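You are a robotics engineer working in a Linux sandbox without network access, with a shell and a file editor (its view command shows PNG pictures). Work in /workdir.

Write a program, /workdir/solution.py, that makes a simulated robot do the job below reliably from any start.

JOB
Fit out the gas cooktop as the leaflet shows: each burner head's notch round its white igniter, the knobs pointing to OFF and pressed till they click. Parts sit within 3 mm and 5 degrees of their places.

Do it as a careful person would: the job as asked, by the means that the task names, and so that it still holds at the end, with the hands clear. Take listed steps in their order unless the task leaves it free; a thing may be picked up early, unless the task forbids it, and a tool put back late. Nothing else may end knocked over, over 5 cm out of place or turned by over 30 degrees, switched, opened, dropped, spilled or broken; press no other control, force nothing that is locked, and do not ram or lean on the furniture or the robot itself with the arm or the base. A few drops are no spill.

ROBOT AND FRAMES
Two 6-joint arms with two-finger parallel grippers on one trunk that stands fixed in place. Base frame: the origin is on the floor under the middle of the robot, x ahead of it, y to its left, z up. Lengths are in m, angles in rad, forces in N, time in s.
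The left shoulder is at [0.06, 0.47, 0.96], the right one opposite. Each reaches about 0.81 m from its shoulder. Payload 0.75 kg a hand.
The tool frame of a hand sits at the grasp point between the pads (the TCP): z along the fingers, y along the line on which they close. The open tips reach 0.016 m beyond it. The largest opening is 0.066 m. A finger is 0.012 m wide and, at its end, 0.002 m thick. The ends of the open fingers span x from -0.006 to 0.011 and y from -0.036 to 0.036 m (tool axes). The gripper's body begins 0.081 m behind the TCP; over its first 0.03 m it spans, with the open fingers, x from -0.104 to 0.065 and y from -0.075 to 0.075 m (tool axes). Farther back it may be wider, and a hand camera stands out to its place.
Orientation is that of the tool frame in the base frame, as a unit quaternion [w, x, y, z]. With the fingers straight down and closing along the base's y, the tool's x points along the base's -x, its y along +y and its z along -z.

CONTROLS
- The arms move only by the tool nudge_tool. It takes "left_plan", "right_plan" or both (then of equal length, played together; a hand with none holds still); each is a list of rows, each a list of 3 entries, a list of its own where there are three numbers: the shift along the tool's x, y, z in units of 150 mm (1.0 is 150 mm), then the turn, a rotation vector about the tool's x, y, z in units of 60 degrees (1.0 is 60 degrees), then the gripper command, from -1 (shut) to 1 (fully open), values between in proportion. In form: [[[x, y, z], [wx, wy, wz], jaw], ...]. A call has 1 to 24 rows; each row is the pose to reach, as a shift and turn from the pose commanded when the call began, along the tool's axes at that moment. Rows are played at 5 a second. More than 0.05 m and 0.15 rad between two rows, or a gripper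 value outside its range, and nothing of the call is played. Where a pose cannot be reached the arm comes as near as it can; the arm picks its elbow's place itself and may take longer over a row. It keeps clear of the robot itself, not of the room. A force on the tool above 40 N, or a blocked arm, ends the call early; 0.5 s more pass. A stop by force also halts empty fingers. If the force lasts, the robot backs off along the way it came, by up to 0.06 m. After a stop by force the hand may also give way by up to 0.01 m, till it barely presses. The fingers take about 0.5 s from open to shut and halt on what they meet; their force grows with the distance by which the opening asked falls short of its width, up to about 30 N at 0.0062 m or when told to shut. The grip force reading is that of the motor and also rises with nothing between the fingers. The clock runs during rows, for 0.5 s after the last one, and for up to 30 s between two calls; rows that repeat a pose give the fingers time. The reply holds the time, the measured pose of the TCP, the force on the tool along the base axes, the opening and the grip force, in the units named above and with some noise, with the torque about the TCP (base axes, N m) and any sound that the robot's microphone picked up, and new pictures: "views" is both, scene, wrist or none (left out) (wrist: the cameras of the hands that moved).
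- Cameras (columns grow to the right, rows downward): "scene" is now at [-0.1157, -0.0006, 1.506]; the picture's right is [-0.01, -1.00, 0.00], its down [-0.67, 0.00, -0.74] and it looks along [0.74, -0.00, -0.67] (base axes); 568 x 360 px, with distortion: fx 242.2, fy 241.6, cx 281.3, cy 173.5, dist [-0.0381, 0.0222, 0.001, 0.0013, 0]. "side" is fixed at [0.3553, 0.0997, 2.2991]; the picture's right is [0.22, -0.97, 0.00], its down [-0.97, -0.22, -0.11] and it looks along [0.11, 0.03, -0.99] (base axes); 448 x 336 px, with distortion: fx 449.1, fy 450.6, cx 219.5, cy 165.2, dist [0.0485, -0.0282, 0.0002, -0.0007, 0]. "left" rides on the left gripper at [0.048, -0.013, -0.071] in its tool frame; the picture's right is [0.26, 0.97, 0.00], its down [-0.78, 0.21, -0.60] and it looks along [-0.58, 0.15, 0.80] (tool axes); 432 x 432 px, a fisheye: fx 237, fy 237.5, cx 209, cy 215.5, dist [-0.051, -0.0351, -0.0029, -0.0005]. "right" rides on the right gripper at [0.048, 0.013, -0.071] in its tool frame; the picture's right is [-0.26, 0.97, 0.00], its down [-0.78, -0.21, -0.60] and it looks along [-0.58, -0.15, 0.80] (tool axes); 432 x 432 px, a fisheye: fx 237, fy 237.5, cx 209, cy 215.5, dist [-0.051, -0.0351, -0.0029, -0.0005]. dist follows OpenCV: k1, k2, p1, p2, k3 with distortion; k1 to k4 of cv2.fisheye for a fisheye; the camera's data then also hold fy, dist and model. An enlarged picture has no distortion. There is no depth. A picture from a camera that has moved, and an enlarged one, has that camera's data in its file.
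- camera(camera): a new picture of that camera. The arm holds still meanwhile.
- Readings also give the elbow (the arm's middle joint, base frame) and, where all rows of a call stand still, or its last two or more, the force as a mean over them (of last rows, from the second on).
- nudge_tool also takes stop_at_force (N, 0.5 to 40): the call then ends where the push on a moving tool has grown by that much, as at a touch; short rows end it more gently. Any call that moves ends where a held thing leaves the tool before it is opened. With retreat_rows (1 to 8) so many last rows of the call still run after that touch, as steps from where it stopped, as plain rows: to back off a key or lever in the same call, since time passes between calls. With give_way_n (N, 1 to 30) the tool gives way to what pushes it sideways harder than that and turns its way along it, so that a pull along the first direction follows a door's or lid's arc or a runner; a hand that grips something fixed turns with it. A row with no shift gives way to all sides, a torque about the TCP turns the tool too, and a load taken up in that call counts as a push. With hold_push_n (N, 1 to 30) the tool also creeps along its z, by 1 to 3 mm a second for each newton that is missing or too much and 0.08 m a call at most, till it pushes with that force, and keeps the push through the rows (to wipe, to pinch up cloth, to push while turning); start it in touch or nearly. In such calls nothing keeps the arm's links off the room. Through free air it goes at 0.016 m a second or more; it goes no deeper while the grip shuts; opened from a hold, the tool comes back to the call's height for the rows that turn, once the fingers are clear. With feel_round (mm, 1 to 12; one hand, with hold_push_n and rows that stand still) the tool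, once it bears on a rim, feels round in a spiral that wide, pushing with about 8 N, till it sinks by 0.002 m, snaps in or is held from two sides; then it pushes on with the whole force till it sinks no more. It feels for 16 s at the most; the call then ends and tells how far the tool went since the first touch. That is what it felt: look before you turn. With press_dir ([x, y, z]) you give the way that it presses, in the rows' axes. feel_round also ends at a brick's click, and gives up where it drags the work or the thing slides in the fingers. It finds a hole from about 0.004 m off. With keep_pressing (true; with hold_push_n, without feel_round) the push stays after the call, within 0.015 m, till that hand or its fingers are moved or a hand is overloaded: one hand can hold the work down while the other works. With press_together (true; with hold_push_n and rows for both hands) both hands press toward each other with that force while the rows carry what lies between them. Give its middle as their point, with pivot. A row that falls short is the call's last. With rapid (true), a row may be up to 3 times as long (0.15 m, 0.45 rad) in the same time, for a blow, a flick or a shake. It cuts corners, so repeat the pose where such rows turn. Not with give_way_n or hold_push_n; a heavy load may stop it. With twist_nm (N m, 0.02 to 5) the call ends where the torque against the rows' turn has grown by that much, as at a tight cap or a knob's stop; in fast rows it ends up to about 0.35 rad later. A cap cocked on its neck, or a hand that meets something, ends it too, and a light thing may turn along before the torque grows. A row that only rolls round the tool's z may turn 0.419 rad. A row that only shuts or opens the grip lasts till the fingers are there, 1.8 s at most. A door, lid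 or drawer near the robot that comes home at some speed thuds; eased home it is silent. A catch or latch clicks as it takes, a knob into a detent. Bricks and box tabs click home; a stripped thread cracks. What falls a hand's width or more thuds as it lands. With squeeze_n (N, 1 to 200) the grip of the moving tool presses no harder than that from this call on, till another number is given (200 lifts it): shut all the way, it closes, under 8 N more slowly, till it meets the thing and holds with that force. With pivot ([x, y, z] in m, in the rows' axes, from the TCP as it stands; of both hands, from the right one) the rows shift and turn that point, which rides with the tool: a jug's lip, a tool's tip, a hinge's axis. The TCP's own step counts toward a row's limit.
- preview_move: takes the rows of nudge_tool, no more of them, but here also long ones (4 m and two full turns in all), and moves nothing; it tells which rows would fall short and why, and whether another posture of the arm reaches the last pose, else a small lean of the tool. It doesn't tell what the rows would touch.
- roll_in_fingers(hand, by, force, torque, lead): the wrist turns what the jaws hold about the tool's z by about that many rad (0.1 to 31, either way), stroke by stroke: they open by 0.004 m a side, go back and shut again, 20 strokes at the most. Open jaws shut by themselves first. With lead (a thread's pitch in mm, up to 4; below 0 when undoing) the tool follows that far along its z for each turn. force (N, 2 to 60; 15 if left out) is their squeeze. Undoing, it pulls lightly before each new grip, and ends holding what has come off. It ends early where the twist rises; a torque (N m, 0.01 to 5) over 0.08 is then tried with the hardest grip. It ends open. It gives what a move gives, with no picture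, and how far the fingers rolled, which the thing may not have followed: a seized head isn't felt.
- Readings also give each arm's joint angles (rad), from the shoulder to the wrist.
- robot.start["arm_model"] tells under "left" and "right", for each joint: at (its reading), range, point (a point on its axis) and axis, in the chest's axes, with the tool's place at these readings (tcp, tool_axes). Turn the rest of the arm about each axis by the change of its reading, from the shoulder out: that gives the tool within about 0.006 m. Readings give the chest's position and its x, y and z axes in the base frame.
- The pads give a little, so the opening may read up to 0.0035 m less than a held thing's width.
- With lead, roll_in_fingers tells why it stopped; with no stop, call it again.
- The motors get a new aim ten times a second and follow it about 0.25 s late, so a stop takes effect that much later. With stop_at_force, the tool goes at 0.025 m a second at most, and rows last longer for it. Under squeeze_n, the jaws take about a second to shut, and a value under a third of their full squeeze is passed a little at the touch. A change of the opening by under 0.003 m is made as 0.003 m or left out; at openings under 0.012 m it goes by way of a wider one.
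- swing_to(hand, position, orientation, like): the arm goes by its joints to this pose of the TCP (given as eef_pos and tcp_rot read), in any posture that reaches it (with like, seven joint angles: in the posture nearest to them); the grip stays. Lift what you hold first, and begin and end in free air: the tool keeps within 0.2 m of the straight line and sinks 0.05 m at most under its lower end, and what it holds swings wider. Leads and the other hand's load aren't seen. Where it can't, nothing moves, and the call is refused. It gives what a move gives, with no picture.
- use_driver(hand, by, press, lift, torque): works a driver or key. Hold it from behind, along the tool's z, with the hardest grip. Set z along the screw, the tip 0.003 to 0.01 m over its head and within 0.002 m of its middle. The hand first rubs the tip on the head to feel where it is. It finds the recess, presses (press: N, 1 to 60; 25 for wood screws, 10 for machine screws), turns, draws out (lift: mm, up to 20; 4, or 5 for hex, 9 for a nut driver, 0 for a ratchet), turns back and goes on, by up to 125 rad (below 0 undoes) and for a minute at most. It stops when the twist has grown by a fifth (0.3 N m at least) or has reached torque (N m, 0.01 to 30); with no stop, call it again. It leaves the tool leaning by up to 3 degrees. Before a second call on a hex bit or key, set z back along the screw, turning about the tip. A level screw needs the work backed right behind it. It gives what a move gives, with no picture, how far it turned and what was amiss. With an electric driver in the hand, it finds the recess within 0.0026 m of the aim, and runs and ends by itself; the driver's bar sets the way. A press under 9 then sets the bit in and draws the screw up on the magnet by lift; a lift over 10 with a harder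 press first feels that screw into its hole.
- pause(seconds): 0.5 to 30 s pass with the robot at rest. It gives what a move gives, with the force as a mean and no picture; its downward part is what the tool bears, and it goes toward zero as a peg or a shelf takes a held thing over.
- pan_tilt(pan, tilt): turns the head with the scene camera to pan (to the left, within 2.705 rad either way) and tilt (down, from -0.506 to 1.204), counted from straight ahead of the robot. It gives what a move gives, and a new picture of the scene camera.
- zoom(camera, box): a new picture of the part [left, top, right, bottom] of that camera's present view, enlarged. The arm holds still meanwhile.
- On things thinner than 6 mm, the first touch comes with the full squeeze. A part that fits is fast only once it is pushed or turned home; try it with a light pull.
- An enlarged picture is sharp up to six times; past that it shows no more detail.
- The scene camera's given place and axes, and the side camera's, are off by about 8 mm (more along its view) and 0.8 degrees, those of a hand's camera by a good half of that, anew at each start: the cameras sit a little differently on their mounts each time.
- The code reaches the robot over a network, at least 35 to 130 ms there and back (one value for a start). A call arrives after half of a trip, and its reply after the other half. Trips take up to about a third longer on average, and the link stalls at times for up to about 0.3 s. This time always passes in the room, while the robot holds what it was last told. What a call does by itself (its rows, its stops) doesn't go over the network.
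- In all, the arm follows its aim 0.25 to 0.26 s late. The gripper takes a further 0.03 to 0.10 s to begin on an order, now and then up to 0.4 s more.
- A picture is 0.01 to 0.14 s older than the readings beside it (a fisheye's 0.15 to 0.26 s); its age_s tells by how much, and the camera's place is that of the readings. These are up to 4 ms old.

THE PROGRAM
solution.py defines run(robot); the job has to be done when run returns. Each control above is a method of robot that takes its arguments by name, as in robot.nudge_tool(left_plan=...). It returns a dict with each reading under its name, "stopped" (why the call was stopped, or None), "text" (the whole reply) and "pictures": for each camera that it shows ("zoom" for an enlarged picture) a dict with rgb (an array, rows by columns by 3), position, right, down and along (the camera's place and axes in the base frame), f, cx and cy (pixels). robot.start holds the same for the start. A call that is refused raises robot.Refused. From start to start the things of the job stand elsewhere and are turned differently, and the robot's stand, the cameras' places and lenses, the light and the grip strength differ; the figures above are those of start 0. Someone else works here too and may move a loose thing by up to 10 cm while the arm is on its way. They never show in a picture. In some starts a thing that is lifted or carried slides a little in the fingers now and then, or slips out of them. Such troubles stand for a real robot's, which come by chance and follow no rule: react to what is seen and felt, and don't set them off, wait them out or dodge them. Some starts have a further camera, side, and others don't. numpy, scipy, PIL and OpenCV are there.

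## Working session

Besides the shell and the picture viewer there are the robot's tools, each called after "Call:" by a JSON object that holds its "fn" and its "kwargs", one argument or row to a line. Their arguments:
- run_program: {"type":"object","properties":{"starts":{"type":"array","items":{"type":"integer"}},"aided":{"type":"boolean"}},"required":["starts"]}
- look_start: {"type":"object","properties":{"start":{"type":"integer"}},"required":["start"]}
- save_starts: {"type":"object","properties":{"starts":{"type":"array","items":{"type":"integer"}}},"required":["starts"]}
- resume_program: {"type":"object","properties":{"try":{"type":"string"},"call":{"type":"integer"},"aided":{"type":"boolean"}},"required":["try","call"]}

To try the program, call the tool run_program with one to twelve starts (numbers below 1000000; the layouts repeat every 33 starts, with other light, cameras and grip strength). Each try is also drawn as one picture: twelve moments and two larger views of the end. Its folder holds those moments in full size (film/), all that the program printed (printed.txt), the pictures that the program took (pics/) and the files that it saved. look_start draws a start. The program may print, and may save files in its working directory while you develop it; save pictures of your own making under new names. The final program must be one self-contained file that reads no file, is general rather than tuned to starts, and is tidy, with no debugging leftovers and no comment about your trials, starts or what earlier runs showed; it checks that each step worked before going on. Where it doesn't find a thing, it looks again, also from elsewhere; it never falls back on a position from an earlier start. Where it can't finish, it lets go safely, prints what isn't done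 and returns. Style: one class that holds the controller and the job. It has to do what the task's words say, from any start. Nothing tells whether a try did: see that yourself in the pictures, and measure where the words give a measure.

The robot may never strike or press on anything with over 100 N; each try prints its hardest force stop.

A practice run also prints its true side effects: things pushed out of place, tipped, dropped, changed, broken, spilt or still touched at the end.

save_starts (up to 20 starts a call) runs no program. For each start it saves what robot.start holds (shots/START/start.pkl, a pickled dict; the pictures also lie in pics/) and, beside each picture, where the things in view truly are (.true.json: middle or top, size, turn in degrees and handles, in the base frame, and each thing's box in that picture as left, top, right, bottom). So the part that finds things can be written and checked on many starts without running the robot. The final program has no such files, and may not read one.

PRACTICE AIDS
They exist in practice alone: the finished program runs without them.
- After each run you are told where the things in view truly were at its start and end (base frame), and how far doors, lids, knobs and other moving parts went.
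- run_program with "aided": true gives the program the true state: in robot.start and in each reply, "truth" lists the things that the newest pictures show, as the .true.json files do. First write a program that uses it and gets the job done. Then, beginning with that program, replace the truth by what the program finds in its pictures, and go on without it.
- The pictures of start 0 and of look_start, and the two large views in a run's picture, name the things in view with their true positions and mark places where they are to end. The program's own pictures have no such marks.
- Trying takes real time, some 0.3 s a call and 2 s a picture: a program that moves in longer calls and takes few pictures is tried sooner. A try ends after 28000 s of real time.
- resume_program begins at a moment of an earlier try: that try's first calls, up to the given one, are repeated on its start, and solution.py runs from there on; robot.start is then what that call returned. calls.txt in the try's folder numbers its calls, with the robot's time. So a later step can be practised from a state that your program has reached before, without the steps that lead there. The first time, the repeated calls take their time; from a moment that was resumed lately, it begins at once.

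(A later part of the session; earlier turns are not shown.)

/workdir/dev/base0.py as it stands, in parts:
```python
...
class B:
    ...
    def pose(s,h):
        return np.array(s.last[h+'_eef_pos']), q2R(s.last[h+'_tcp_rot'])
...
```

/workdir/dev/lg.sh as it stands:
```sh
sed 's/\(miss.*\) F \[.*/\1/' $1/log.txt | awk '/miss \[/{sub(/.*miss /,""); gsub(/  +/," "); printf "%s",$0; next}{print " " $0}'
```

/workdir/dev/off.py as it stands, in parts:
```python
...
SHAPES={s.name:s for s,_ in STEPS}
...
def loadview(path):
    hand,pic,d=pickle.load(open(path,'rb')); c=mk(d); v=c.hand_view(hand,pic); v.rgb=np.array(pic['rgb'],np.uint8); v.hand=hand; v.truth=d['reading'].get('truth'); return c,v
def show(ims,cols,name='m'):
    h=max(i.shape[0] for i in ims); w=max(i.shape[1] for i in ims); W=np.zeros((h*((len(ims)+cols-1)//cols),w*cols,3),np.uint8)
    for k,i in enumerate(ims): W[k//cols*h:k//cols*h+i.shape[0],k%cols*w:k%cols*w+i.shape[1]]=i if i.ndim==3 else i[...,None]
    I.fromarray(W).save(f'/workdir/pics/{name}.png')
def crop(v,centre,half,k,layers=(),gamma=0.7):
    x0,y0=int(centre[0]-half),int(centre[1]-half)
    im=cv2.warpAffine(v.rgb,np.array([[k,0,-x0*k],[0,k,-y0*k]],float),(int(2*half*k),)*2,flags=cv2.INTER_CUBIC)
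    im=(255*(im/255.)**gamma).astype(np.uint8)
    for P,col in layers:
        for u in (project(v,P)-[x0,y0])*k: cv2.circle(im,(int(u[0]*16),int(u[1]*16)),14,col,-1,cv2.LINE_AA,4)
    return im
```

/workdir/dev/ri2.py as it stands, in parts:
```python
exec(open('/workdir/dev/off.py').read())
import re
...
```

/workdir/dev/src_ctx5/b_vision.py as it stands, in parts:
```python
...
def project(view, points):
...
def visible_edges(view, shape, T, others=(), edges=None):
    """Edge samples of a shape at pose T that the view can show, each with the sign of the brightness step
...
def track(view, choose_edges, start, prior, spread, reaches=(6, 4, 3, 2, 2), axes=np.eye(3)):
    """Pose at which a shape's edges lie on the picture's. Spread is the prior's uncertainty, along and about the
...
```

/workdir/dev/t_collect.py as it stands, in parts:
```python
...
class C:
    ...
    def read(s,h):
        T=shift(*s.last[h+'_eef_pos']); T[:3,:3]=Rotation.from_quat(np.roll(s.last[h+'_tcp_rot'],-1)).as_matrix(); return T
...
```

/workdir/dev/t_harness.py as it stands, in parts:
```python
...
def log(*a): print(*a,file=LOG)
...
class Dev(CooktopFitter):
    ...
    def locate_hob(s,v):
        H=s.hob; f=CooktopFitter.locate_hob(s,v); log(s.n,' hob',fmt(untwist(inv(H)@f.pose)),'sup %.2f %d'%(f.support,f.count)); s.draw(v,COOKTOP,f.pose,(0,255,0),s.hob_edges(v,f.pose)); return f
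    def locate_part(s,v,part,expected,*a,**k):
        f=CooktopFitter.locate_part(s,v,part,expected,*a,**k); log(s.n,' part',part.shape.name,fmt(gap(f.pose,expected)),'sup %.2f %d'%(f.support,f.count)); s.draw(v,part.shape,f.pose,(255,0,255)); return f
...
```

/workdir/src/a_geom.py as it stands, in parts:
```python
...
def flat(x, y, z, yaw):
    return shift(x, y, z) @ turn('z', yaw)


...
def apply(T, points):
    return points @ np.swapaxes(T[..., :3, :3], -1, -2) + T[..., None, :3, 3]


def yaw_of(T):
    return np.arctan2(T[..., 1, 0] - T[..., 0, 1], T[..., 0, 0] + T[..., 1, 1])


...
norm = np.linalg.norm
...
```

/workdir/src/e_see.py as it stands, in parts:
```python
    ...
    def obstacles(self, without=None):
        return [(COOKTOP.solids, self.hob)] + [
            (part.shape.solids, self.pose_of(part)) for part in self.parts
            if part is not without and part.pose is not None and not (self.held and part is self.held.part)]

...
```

View /workdir/runs/036_start16/film.png

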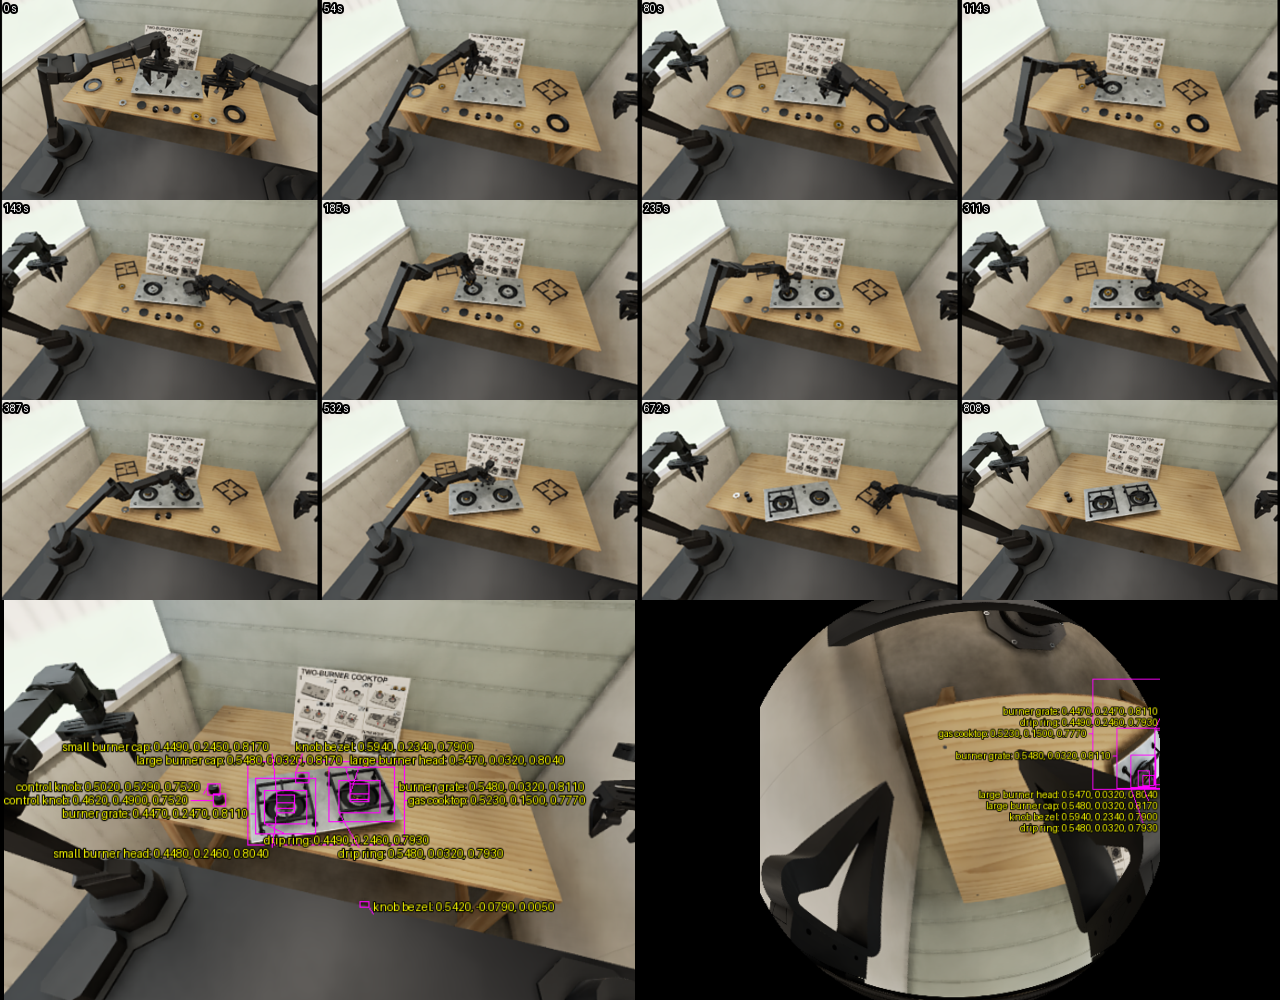

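```bash
cd /workdir; sh dev/lg.sh runs/036_start4 | awk '/PLAN 5 small/{f=1} f' | head -64 | cut -c1-200
```

```text
 PLAN 5 small burner cap left lean 9 cost 1.3 seat [370.4  50.3 740.4] [548.2 312.3 810.7]
 138  part small burner cap [2.4 -1.8 -4.7 | 0.1 0.0 -0.0] sup 0.71 62
[-0.4 -0.6 0.5] 140  part small burner cap [-0.1 0.2 1.2 | -0.0 -0.0 0.0] sup 0.59 51
[0.8 0.4 1.6] 144  held [0.3 0.6 -1.4 | -0.2 -0.9 0.1] sup 0.63 43 tilt 0.8 op 0.049
 144 LIFTED grip vs plan [-1.2 0.6 -2.2 | -0.3 -1.2 0.2]
 146  held [0.9 -0.1 -1.3 | 0.4 1.1 -0.2] sup 0.74 51 tilt 1.2 op 0.049
 146  hob [1.3 0.8 0.5 | -0.0 0.1 -0.2] sup 0.95 38
[ 0.7 -0.2 0.3] 148  held [0.3 -0.1 -0.5 | 0.2 0.7 -0.1] sup 0.64 44 tilt 0.7 op 0.049
 148  hob [-0.4 -0.3 0.1 | -0.1 -0.0 -0.0] sup 0.93 29
[ 0.8 -0. 0.4][-1.5 1.3 -0.9][-0.3 1.1 -0.9][ 0.6 0. -0.2] 153  lower [0.6 0.0 9.8 | 0.0 0.1 0.0] -> [1.4 -0.5 5.4 | -0.1 -0.2 -0.0] F [-1.3, 1.5, 11.1]
 154 INSERT small burner cap False [0.9 -1.6 5.2 | -0.3 -0.1 -0.0] TRUE (-1.0 1.5 6.0 tilt 1 yaw 0)
 155  relax [-1.1, 1.0, 14.0] -> [-5.1, 1.1, 0.1] [-0.2 0.0 0.5 | 0.0 -0.0 0.0]
 158  held [-0.1 0.1 0.3 | -0.0 -0.4 0.0] sup 0.72 49 tilt 0.2 op 0.049
 158  hob [-0.1 -0.3 0.6 | -0.1 -0.0 -0.0] sup 0.95 29
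[ 1. 0.9 -1. ] 160  held [0.3 -0.3 -0.6 | 0.2 0.8 -0.1] sup 0.70 46 tilt 1.0 op 0.049
 160  hob [0.2 0.2 -0.4 | -0.0 -0.0 -0.0] sup 0.92 27
[-1. -0.2 -1.3][-0.2 0.4 0.4] 163  lower [-1.6 0.9 10.4 | -0.1 0.1 -0.1] -> [0.3 0.1 5.9 | -0.2 -0.3 -0.1] F [-3.2, 1.9, 10.8]
 164 INSERT small burner cap False [0.7 -0.7 5.9 | -0.5 -0.3 -0.1] TRUE (-1.0 0.5 6.0 tilt 2 yaw 0)
 165  relax [-1.2, 1.6, 12.3] -> [-2.6, -0.6, 0.7] [-0.1 0.0 0.5 | 0.0 -0.0 0.0]
 168  held [-0.3 0.2 0.5 | -0.1 -0.7 0.1] sup 0.75 51 tilt 0.9 op 0.049
 168  hob [-0.0 0.1 0.6 | -0.0 0.0 0.0] sup 0.91 27
[ 0.7 0.5 -0.4] 170  held [0.2 -0.2 -0.5 | 0.2 0.5 -0.1] sup 0.69 46 tilt 0.8 op 0.049
 170  hob [-0.3 -0.1 0.2 | -0.0 0.0 0.1] sup 0.93 27
[ 0.6 1. -0.1][ 0.2 0. -0.6] 173  lower [1.1 -0.3 9.4 | 0.0 -0.1 0.0] -> [2.4 -0.6 5.5 | -0.1 -0.3 -0.1] F [3.1, -0.2, 12.8]
 174 INSERT small burner cap False [1.3 -2.3 5.4 | -0.5 -0.2 -0.1] TRUE (-1.0 1.5 6.0 tilt 3 yaw 0)
 175  relax [1.0, -0.4, 14.6] -> [-1.3, 0.1, -0.5] [-0.3 0.1 0.6 | 0.0 0.1 0.0]
 178  held [-0.1 0.1 0.1 | -0.2 -0.8 0.1] sup 0.71 48 tilt 0.9 op 0.049
 178  hob [0.3 0.1 0.4 | -0.1 -0.0 -0.1] sup 0.95 30
[ 0.5 0.7 -0.5] 180  held [0.1 -0.2 -0.3 | 0.1 0.4 -0.0] sup 0.68 45 tilt 0.6 op 0.049
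 180  hob [0.1 -0.0 -0.1 | 0.0 0.0 0.1] sup 0.92 27
[-1.1 1.5 -0.7][ 1. -0.1 0.9][ 0.5 -0.9 0.6][ 0.9 0.2 -0.1] 185  lower [0.9 0.2 9.9 | 0.0 -0.2 0.3] -> [2.6 -0.7 5.7 | -0.0 -0.7 0.4] F [3.1, -0.6, 10.9]
 186 INSERT small burner cap False [1.5 -2.6 5.5 | -0.6 -0.6 0.3] TRUE (-1.0 1.5 6.0 tilt 3 yaw 0)
 187  relax [1.5, 0.0, 15.1] -> [-1.3, -1.0, -1.0] [-0.4 0.0 0.6 | 0.0 0.0 -0.1]
 191  hob [0.1 0.1 0.5 | -0.1 0.0 0.0] sup 0.96 62
 191  part small burner cap [1.5 1.1 -2.3 | 4.8 -12.6 0.3] sup 0.76 58
 191 INSPECT small burner cap BAD [1.8 -0.3 -2.3 | -5.8 -12.1 0.4] TRUE (2.0 0.5 -0.0 tilt 0 yaw 0)
 === MARK 191  t 325.3 cpu 36
 PLAN 5 small burner cap left lean 0 cost 2.6 seat [548.9 312.7 808.4] [547.5 311.6 810.7]
 193  part small burner cap [0.5 -0.2 -0.4 | 0.4 0.5 0.1] sup 0.70 36
[1.2 1.3 1. ] 195  part small burner cap [0.1 -1.3 0.7 | -3.2 11.7 0.7] sup 0.81 54
[ 0.5 -0.6 1.7] 199  held [0.7 -0.3 -0.2 | 0.3 0.3 -0.0] sup 0.64 43 tilt 2.4 op 0.0496
 199 LIFTED grip vs plan [1.4 -0.3 -0.5 | 0.2 0.3 0.3]
 201  held [0.3 0.0 -0.2 | -0.3 0.5 0.0] sup 0.60 41 tilt 1.2 op 0.0496
 201  hob [-0.2 -0.6 0.6 | -0.0 0.0 0.0] sup 0.97 92
[-0.1 -0.3 -1.3] 203  held [0.2 -0.2 -0.3 | -0.0 0.3 0.0] sup 0.61 42 tilt 0.5 op 0.0496
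 203  hob [0.2 0.3 0.0 | -0.1 0.1 0.0] sup 0.96 63
[-1. 1.3 -1.9][-0.8 1.3 -1.9][1.2 0.1 0.2][-0.8 -0.4 0.2] 208  lower [-0.8 -0.4 10.2 | -0.2 0.0 0.1] -> [-0.1 -0.6 6.4 | -0.2 -0.2 0.1] F [-2.1, 1.6, 10.0]
 209 INSERT small burner cap False [-0.2 -1.4 4.4 | -0.4 0.1 0.1] TRUE (2.9 -0.6 8.0 tilt 12 yaw 0)
 210  relax [0.0, 1.4, 10.6] -> [2.1, -0.1, -0.9] [-0.3 0.1 0.2 | -0.1 0.0 -0.0]
 213  held [1.9 0.4 -3.9 | 0.1 -7.6 0.0] sup 0.69 45 tilt 7.2 op 0.0496
 213  hob [-0.0 0.1 0.6 | -0.1 0.1 0.0] sup 0.97 77
[ 0.3 1.7 -2.3] 215  held [-0.2 -0.1 -0.5 | -0.4 -2.0 -0.2] sup 0.70 44 tilt 1.8 op 0.0496
 215  hob [0.1 0.0 -0.5 | -0.1 0.0 -0.0] sup 0.98 87
[0.5 0.5 1.4][ 0.3 0. -0.4] 218  lower [-1.2 0.5 9.6 | -0.1 0.3 -0.1] -> [-1.6 0.2 5.8 | -0.1 0.0 -0.1] F [1.7, -0.3, 9.4]
 219 INSERT small burner cap False [-0.4 1.0 4.9 | -0.0 0.1 -0.1] TRUE (4.9 -0.6 6.0 tilt 16 yaw 0)
 220  relax [-3.5, 3.3, 11.0] -> [-1.9, -0.1, -2.4] [-0.2 0.0 -0.0 | -0.0 -0.0 -0.0]
 223  held [0.7 0.6 -0.2 | -0.1 -13.8 -0.1] sup 0.84 42 tilt 13.0 op 0.0493
 223  hob [-0.3 -0.0 0.5 | -0.0 0.1 -0.0] sup 0.98 111
[ 4.7 -1.2 21. ] 225 STOP stopped in row 3 (left hand): the force on the tool passed its limit at 40 N (the readings are from after the stop); the commanded pose is now the measured one
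 225 TEXT stops so far: 1, the hardest at 40 N / stopped in row 3 (left hand): the force on the tool passed its limit at 40 N (the readings are from after the stop); the commanded pose is now the meas
 === MARK 225 setback t 367.0 cpu 37
 SETBACK stopped in row 3 (left hand): the force on the tool passed its limit at 40 N (the readings are from after the stop); the commanded pose is now the measured one
 226 TEXT stops so far: 1, the hardest at 40 N
 227  held [1.0 -0.3 0.4 | 0.1 -0.4 0.1] sup 0.89 45 tilt 3.6 op 0.049
```

```bash
cd /workdir; grep -hE "INSERT" runs/036_start*/log.txt runs/035_start0/log.txt | awk '{$1=""; print}' | sort | cut -c1-140
```

```text
 INSERT bezel False [-0.9 -2.4 5.6 | -0.8 0.1 -0.3] TRUE (2.8 1.6 5.0 tilt 8 yaw 0)
 INSERT bezel False [-4.2 -0.7 6.9 | -0.5 0.7 -0.1] TRUE (4.4 -0.5 6.0 tilt 2 yaw 0)
 INSERT bezel True [-0.2 -0.3 1.0 | -0.1 -0.4 0.1] TRUE (0.7 0.2 0.0 tilt 0 yaw 0)
 INSERT bezel True [-0.5 -0.4 1.3 | 0.1 0.2 0.1] TRUE (0.1 -1.1 0.0 tilt 0 yaw 0)
 INSERT bezel True [-0.9 0.4 2.4 | -0.4 -0.2 -0.3] TRUE (0.9 0.4 1.0 tilt 1 yaw 0)
 INSERT bezel True [0.0 -0.3 0.2 | -0.1 0.1 0.3] TRUE (0.4 -0.8 0.0 tilt 0 yaw 0)
 INSERT bezel True [0.1 0.5 1.2 | -0.0 0.1 0.1] TRUE (-0.5 0.2 0.0 tilt 0 yaw 0)
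 INSERT bezel True [0.4 -0.1 0.3 | 0.1 -0.2 0.2] TRUE (1.5 1.0 0.0 tilt 0 yaw 0)
 INSERT bezel True [0.4 0.8 1.5 | 0.0 0.1 -0.3] TRUE (-0.0 0.1 0.0 tilt 0 yaw 0)
 INSERT bezel True [0.7 -0.3 1.2 | -0.1 0.0 -0.1] TRUE (0.5 -0.5 0.0 tilt 1 yaw 0)
 INSERT bezel True [2.5 -0.2 1.1 | -0.1 -1.0 0.2] TRUE (2.6 -1.3 4.0 tilt 10 yaw 0)
 INSERT drip ring True [-0.1 0.2 -0.0 | 0.5 0.3 0.1] TRUE (1.4 2.0 0.0 tilt 0 yaw 0)
 INSERT drip ring True [-0.5 1.2 -0.3 | -0.1 0.2 0.0] TRUE (0.8 0.2 0.0 tilt 0 yaw 0)
 INSERT drip ring True [0.1 -0.2 -1.4 | -0.2 -0.0 -0.1] TRUE (-0.2 -0.1 0.0 tilt 0 yaw 0)
 INSERT drip ring True [0.2 -1.3 -0.2 | 0.3 -0.1 -0.1] TRUE (-0.3 2.2 0.0 tilt 0 yaw 0)
 INSERT drip ring True [0.4 -0.4 -0.6 | -0.3 -0.2 0.2] TRUE (-0.1 -0.4 0.0 tilt 0 yaw 0)
 INSERT drip ring True [0.6 -0.1 -1.0 | 0.3 0.1 -0.1] TRUE (-1.6 -1.1 0.0 tilt 0 yaw 0)
 INSERT drip ring True [0.6 0.2 0.1 | 0.2 -0.2 -0.0] TRUE (1.2 0.6 1.0 tilt 1 yaw 0)
 INSERT drip ring True [0.6 0.3 -0.1 | -0.1 0.0 -0.1] TRUE (1.9 0.3 0.0 tilt 0 yaw 0)
 INSERT drip ring True [0.8 -0.8 -0.8 | 0.5 0.2 -0.0] TRUE (-1.9 -0.4 0.0 tilt 0 yaw 0)
 INSERT drip ring True [1.3 -0.0 -0.4 | 0.1 0.1 -0.2] TRUE (-1.1 0.5 0.0 tilt 0 yaw 0)
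 INSERT drip ring True [1.7 -0.2 0.4 | 0.3 0.1 -0.3] TRUE (-1.0 1.5 1.0 tilt 1 yaw 0)
 INSERT drip ring True [1.7 -0.6 0.0 | 0.6 0.4 0.2] TRUE (2.5 -0.8 1.0 tilt 1 yaw 0)
 INSERT drip ring True [2.2 -1.8 0.8 | -0.0 0.2 -0.2] TRUE (-0.9 -2.1 3.0 tilt 3 yaw 0)
 INSERT grate True [-0.0 -0.6 -1.0 | -0.0 0.2 -0.1] TRUE (-0.6 -0.1 0.5 tilt 0 yaw 0)
 INSERT grate True [-0.2 -0.3 -0.8 | 0.1 -0.1 -0.0] TRUE (-0.0 0.4 0.5 tilt 0 yaw 0)
 INSERT grate True [-0.4 -1.1 0.8 | -0.2 0.0 0.1] TRUE (-0.6 -0.7 1.5 tilt 1 yaw 0)
 INSERT grate True [0.0 0.6 0.0 | 0.2 0.1 -0.4] TRUE (0.1 -0.5 0.5 tilt 0 yaw 0)
 INSERT grate True [0.1 -0.2 1.0 | 0.2 -0.1 0.1] TRUE (-0.4 -0.8 0.5 tilt 0 yaw 0)
 INSERT grate True [0.1 1.3 0.4 | 0.2 0.0 -0.3] TRUE (0.4 -1.3 -0.5 tilt 0 yaw 0)
 INSERT grate True [0.3 -0.2 -1.0 | -0.3 0.1 0.3] TRUE (0.1 -0.9 0.5 tilt 0 yaw 0)
 INSERT grate True [0.4 0.2 -0.7 | -0.0 0.2 0.0] TRUE (0.3 0.7 0.5 tilt 0 yaw 0)
 INSERT grate True [1.2 -0.1 -0.8 | -0.1 -0.4 -0.1] TRUE (-0.2 -0.1 0.5 tilt 0 yaw 0)
 INSERT grate True [1.4 -0.6 1.2 | 0.2 -0.3 -0.1] TRUE (1.0 0.0 0.5 tilt 0 yaw 0)
 INSERT knob False [4.7 -1.7 10.4 | -0.5 -1.2 0.2] TRUE (2.9 -3.3 11.5 tilt 14 yaw 1)
 INSERT knob False [6.7 -3.4 9.7 | -0.8 -1.8 0.0] TRUE (5.8 -5.4 11.5 tilt 23 yaw 1)
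 INSERT knob True [0.3 -0.1 0.4 | 0.4 -0.2 0.0] TRUE (-0.0 0.1 0.5 tilt 0 yaw 0)
 INSERT knob True [0.9 -0.5 0.1 | -0.1 -0.5 0.0] TRUE (0.5 0.9 0.5 tilt 0 yaw 0)
 INSERT knob True [0.9 0.5 -1.7 | -0.1 -0.6 0.1] TRUE (-0.5 0.4 0.5 tilt 0 yaw 0)
 INSERT knob True [1.0 -1.3 1.6 | -0.3 -0.4 0.0] TRUE (0.9 0.4 1.5 tilt 1 yaw -1)
 INSERT knob True [1.2 -0.6 1.0 | -0.0 -0.7 -0.1] TRUE (0.1 -1.1 0.5 tilt 2 yaw 0)
 INSERT knob True [1.2 0.1 -1.0 | -0.3 -0.5 0.0] TRUE (0.3 0.2 0.5 tilt 2 yaw 0)
 INSERT large burner cap True [-0.6 -0.9 0.4 | -0.2 -0.0 0.1] TRUE (1.3 -0.6 2.0 tilt 1 yaw 0)
 INSERT large burner cap True [-0.7 0.9 3.0 | 0.2 0.2 -0.2] TRUE (0.2 -0.3 4.0 tilt 1 yaw 0)
 INSERT large burner cap True [0.3 -0.1 0.2 | 0.1 0.1 0.1] TRUE (-1.1 -1.2 -0.0 tilt 1 yaw 0)
 INSERT large burner cap True [0.6 1.4 2.4 | 0.5 -0.2 -0.2] TRUE (1.2 -0.4 3.0 tilt 1 yaw 0)
 INSERT large burner cap True [1.4 2.4 3.0 | 0.8 -0.1 -0.2] TRUE (-0.0 -1.0 4.0 tilt 1 yaw 0)
 INSERT large burner head False [2.3 0.9 8.7 | 0.6 -0.4 0.1] TRUE (-1.9 -0.8 10.0 tilt 2 yaw -1)
 INSERT large burner head True [-0.1 0.1 0.5 | 0.1 -0.0 0.0] TRUE (-0.2 0.0 0.0 tilt 0 yaw 1)
 INSERT large burner head True [-0.2 0.4 -0.3 | -0.1 -0.0 0.0] TRUE (0.2 -0.3 0.0 tilt 1 yaw 0)
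 INSERT large burner head True [-0.6 -1.9 0.2 | 0.4 -0.0 -0.3] TRUE (1.5 0.4 1.0 tilt 0 yaw -1)
 INSERT large burner head True [0.2 0.1 -0.2 | -0.0 -0.1 -0.1] TRUE (-1.2 -0.2 0.0 tilt 0 yaw 0)
 INSERT large burner head True [0.4 -0.1 0.7 | -0.1 -0.1 0.1] TRUE (-1.9 0.6 1.0 tilt 1 yaw 1)
 INSERT large burner head True [1.0 0.5 -0.9 | 0.3 -0.4 -0.0] TRUE (0.2 -0.6 0.0 tilt 0 yaw 0)
 INSERT small burner cap False [-0.2 -1.4 4.4 | -0.4 0.1 0.1] TRUE (2.9 -0.6 8.0 tilt 12 yaw 0)
 INSERT small burner cap False [-0.4 1.0 4.9 | -0.0 0.1 -0.1] TRUE (4.9 -0.6 6.0 tilt 16 yaw 0)
 INSERT small burner cap False [0.7 -0.7 5.9 | -0.5 -0.3 -0.1] TRUE (-1.0 0.5 6.0 tilt 2 yaw 0)
 INSERT small burner cap False [0.9 -1.6 5.2 | -0.3 -0.1 -0.0] TRUE (-1.0 1.5 6.0 tilt 1 yaw 0)
 INSERT small burner cap False [1.2 -0.7 4.0 | -0.2 -0.3 0.0] TRUE (-1.5 1.1 -0.0 tilt 0 yaw 0)
 INSERT small burner cap False [1.3 -2.3 5.4 | -0.5 -0.2 -0.1] TRUE (-1.0 1.5 6.0 tilt 3 yaw 0)
 INSERT small burner cap False [1.5 -2.6 5.5 | -0.6 -0.6 0.3] TRUE (-1.0 1.5 6.0 tilt 3 yaw 0)
 INSERT small burner cap True [-0.6 0.5 0.9 | -0.3 -0.1 0.2] TRUE (-0.8 -0.1 -0.0 tilt 1 yaw 0)
 INSERT small burner cap True [0.8 1.4 1.5 | 0.3 0.1 -0.0] TRUE (-0.9 0.1 1.0 tilt 0 yaw 0)
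 INSERT small burner cap True [1.4 0.3 3.4 | 0.3 -0.7 0.3] TRUE (0.5 -1.0 3.0 tilt 1 yaw 0)
 INSERT small burner cap True [2.5 0.3 1.8 | 0.3 -0.5 0.0] TRUE (1.8 -0.7 2.0 tilt 1 yaw 0)
 INSERT small burner head False [-2.9 1.8 8.9 | 0.2 0.6 -0.1] TRUE (2.8 -0.8 9.0 tilt 3 yaw -1)
 INSERT small burner head True [-0.3 0.5 0.3 | 0.5 0.2 0.2] TRUE (-0.9 0.1 0.0 tilt 0 yaw 0)
 INSERT small burner head True [-0.5 0.4 0.7 | 0.0 0.2 0.0] TRUE (0.5 -1.0 0.0 tilt 0 yaw 0)
 INSERT small burner head True [0.1 -0.2 0.7 | 0.1 -0.3 0.0] TRUE (1.7 -0.0 0.0 tilt 0 yaw 0)
 INSERT small burner head True [0.4 -0.3 0.1 | -0.1 -0.1 -0.0] TRUE (-0.0 0.5 0.0 tilt 0 yaw 1)
 INSERT small burner head True [0.6 -0.9 1.3 | -0.1 0.3 -0.2] TRUE (-0.1 0.4 1.0 tilt 0 yaw 0)
 INSERT small burner head True [0.6 0.3 -0.3 | -0.1 0.1 0.1] TRUE (-0.1 0.4 0.0 tilt 0 yaw 1)
```

```bash
cd /workdir; cat > dev/i1.py <<'E'
exec(open('/workdir/dev/off.py').read())
import re
ims=[]
for run in sorted(glob.glob('runs/036_start*'))+['runs/035_start0']:
    for l in open(run+'/log.txt'):
        m=re.match(r'(\d+) INSPECT (.*) (ok|BAD) (.*)',l)
        if m and sys.argv[1] in m.group(2):
            c,v=loadview(f'{run}/view_{m.group(1)}.pkl')
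            part=min([p for p in c.parts if p.shape.name==m.group(2) and not p.fitted and p.pose is not None],key=lambda p:norm(p.pose[:3,3]-(c.hob@p.place)[:3,3]))
            T=c.hob@part.place
            im=crop(v,project(v,apply(T,np.array([[0,0,.01]]))[0]),60,2.6)
            cv2.putText(im,run[5:]+' '+m.group(1)+' '+m.group(3),(2,12),0,0.45,(255,255,0))
            ims.append(im); print(run,l.strip())
show(ims,4)
E
timeout 200 python3 dev/i1.py cap
```

```text
runs/036_start1 180 INSPECT large burner cap ok [0.1 1.2 0.3 | -1.2 -3.3 -0.1] TRUE (-0.1 -1.1 -0.0 tilt 0 yaw 0)
runs/036_start1 209 INSPECT small burner cap ok [-1.2 0.2 0.8 | -0.7 1.0 -0.0] TRUE (-0.6 -0.1 -0.0 tilt 0 yaw 0)
runs/036_start16 209 INSPECT small burner cap ok [1.0 -1.5 -3.2 | -7.3 -4.7 0.0] TRUE (-0.8 -0.1 -0.0 tilt 0 yaw 0)
runs/036_start16 233 INSPECT large burner cap ok [-0.4 -0.3 -0.1 | 0.1 0.6 -0.0] TRUE (1.5 0.4 -0.0 tilt 0 yaw 0)
runs/036_start3 178 INSPECT large burner cap ok [0.9 0.7 0.7 | -1.2 -0.7 -0.0] TRUE (-0.0 -1.0 -0.0 tilt 0 yaw 0)
runs/036_start4 191 INSPECT small burner cap BAD [1.8 -0.3 -2.3 | -5.8 -12.1 0.4] TRUE (2.0 0.5 -0.0 tilt 0 yaw 0)
runs/036_start5 228 INSPECT large burner cap ok [0.3 0.2 0.3 | 2.8 0.2 0.0] TRUE (0.2 -0.6 -0.0 tilt 0 yaw 0)
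runs/036_start5 255 INSPECT small burner cap ok [-0.0 0.5 -0.5 | -0.3 0.1 0.0] TRUE (-0.9 0.1 -0.0 tilt 0 yaw 0)
runs/036_start7 181 INSPECT large burner cap ok [-0.0 -0.6 0.7 | 1.9 1.0 0.0] TRUE (0.3 0.7 -0.0 tilt 0 yaw 0)
runs/036_start7 205 INSPECT small burner cap ok [1.2 -0.1 0.4 | -0.7 0.3 -0.0] TRUE (1.8 -0.7 -0.0 tilt 0 yaw 0)
```

View /workdir/pics/m.png

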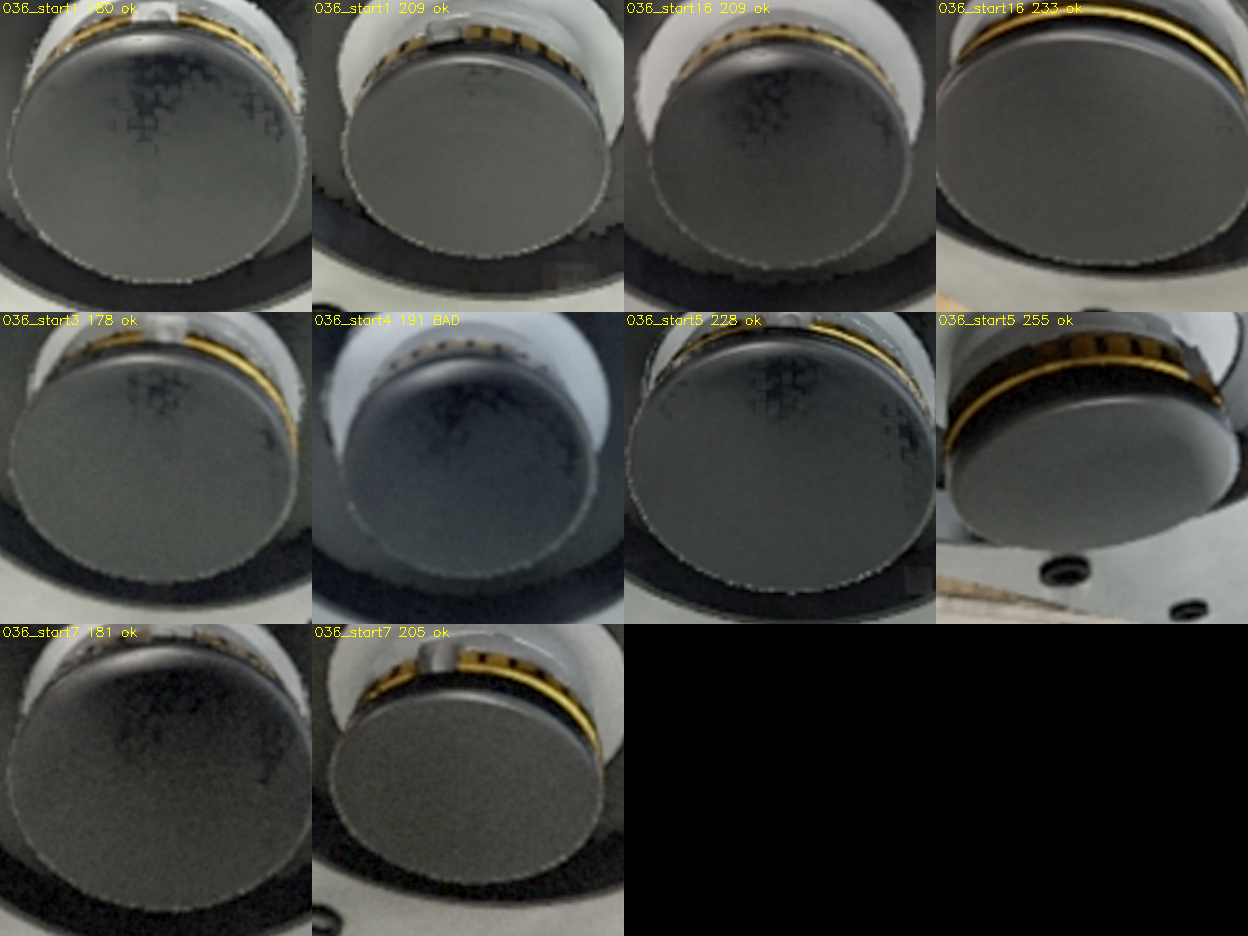

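```bash
cd /workdir; cat > dev/i2.py <<'E'
exec(open('/workdir/dev/off.py').read())
import re
# collect resting views: (shape name, view, pose guess, ground z)
data={}
for run in sorted(glob.glob('runs/036_start*'))+['runs/035_start0']:
    lines=open(run+'/log.txt').read().split('\n'); cur=None
    for i,l in enumerate(lines):
        m=re.match(r'PLAN (\d+) ',l)
        if m: cur=int(m.group(1))
        m=re.match(r'(\d+)  part (.*) \[.* sup (\S+)',l)
        if m and cur is not None:
            c,v=loadview(f'{run}/view_{m.group(1)}.pkl'); part=c.parts[cur]
            insp='INSPECT' in lines[i+1]
            if c.held: continue
            if insp:
                if 'tilt 0' not in lines[i+1]: continue
                hob=c.locate_hob(v).pose; T=hob@part.place
            else:
                if abs(part.pose[2,3]-0.74)>0.008: continue
                T=flat(*part.pose[:2,3],c.hob[2,3]-0.046,yaw_of(part.pose))
            others=[(s,P) for s,P in c.obstacles(part) if norm(P[:2,3]-T[:2,3])<0.3]
            v.truth=None
            f=c.locate_part(v,part,T,0.009)
            if f.support<0.5: continue
            T=flat(*f.pose[:2,3],T[2,3],yaw_of(f.pose))
            del v.log
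            data.setdefault(part.shape.name,[]).append((run[5:]+' '+m.group(1),insp,v,T,others))
for k,d in data.items():
    pickle.dump(d,open('/tmp/rest_%s.pkl'%k.replace(' ','_'),'wb'))
    sh=SHAPES[k]; z=[[],[]]
    for n,insp,v,T,o in d:
        f=track(v,lambda T:visible_edges(v,sh,T,o),T,T,[.01,.01,.01,.002,.002,.1],(4,3,2,2,2)); z[insp].append((f.pose[2,3]-T[2,3])*1e3)
    print(k,[ '%d: %.1f+-%.1f'%(len(a),np.mean(a),np.std(a)) for a in z])
E
timeout 500 python3 dev/i2.py
```

```text
Traceback (most recent call last):
  File "/workdir/dev/i2.py", line 17, in <module>
    hob=c.locate_hob(v).pose; T=hob@part.place
        ~~~~~~~~~~~~^^^
  File "<string>", line 975, in locate_hob
Setback: the cooktop is not where it was
```

```bash
cd /workdir; sed -i 's/hob=c.locate_hob(v).pose; T=hob@part.place/v.in_hand=[(part.shape.solids,c.hob@part.place)]; hob=c.locate_hob(v).pose; T=hob@part.place/' dev/i2.py; timeout 500 python3 dev/i2.py
```

```text
drip ring ['24: -0.1+-1.2', '12: 0.1+-0.2']
large burner head ['14: 0.4+-1.1', '6: -0.0+-0.1']
small burner head ['15: -1.0+-0.9', '6: 0.1+-0.2']
large burner cap ['12: -1.8+-1.2', '5: 1.0+-1.2']
small burner cap ['12: -1.4+-2.3', '5: 0.3+-0.9']
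grate ['38: -1.0+-1.5', '10: -0.8+-0.2']
bezel ['22: 1.9+-1.4', '8: 1.9+-0.8']
knob ['20: -0.6+-1.1', '6: 0.4+-0.3']
```

```bash
cd /workdir; cat > dev/i3.py <<'E'
exec(open('/workdir/dev/off.py').read())
k=sys.argv[1]; d=pickle.load(open('/tmp/rest_%s.pkl'%k.replace(' ','_'),'rb')); sh=SHAPES[k]; ims=[]
for n,insp,v,T,o in d[int(sys.argv[2])::int(sys.argv[3])][:12]:
    f=track(v,lambda T:visible_edges(v,sh,T,o),T,T,[.01,.01,.01,.002,.002,.1],(4,3,2,2,2))
    E=visible_edges(v,sh,f.pose,o); P=apply(f.pose,E[:,:3]); u=project(v,P); c=(u.max(0)+u.min(0))/2; h=(u.max(0)-u.min(0)).max()/2+8
    im=crop(v,c,h,156/h,[(P[::2],(255,0,255))]); cv2.putText(im,'%s z %.1f s %.2f'%(n,(f.pose[2,3]-T[2,3])*1e3,f.support),(2,12),0,0.45,(255,255,0)); ims.append(im)
show(ims,4)
E
timeout 200 python3 dev/i3.py "small burner cap" 0 1; cp pics/m.png pics/m1.png; timeout 200 python3 dev/i3.py bezel 1 2
```

```text
(no output)
```

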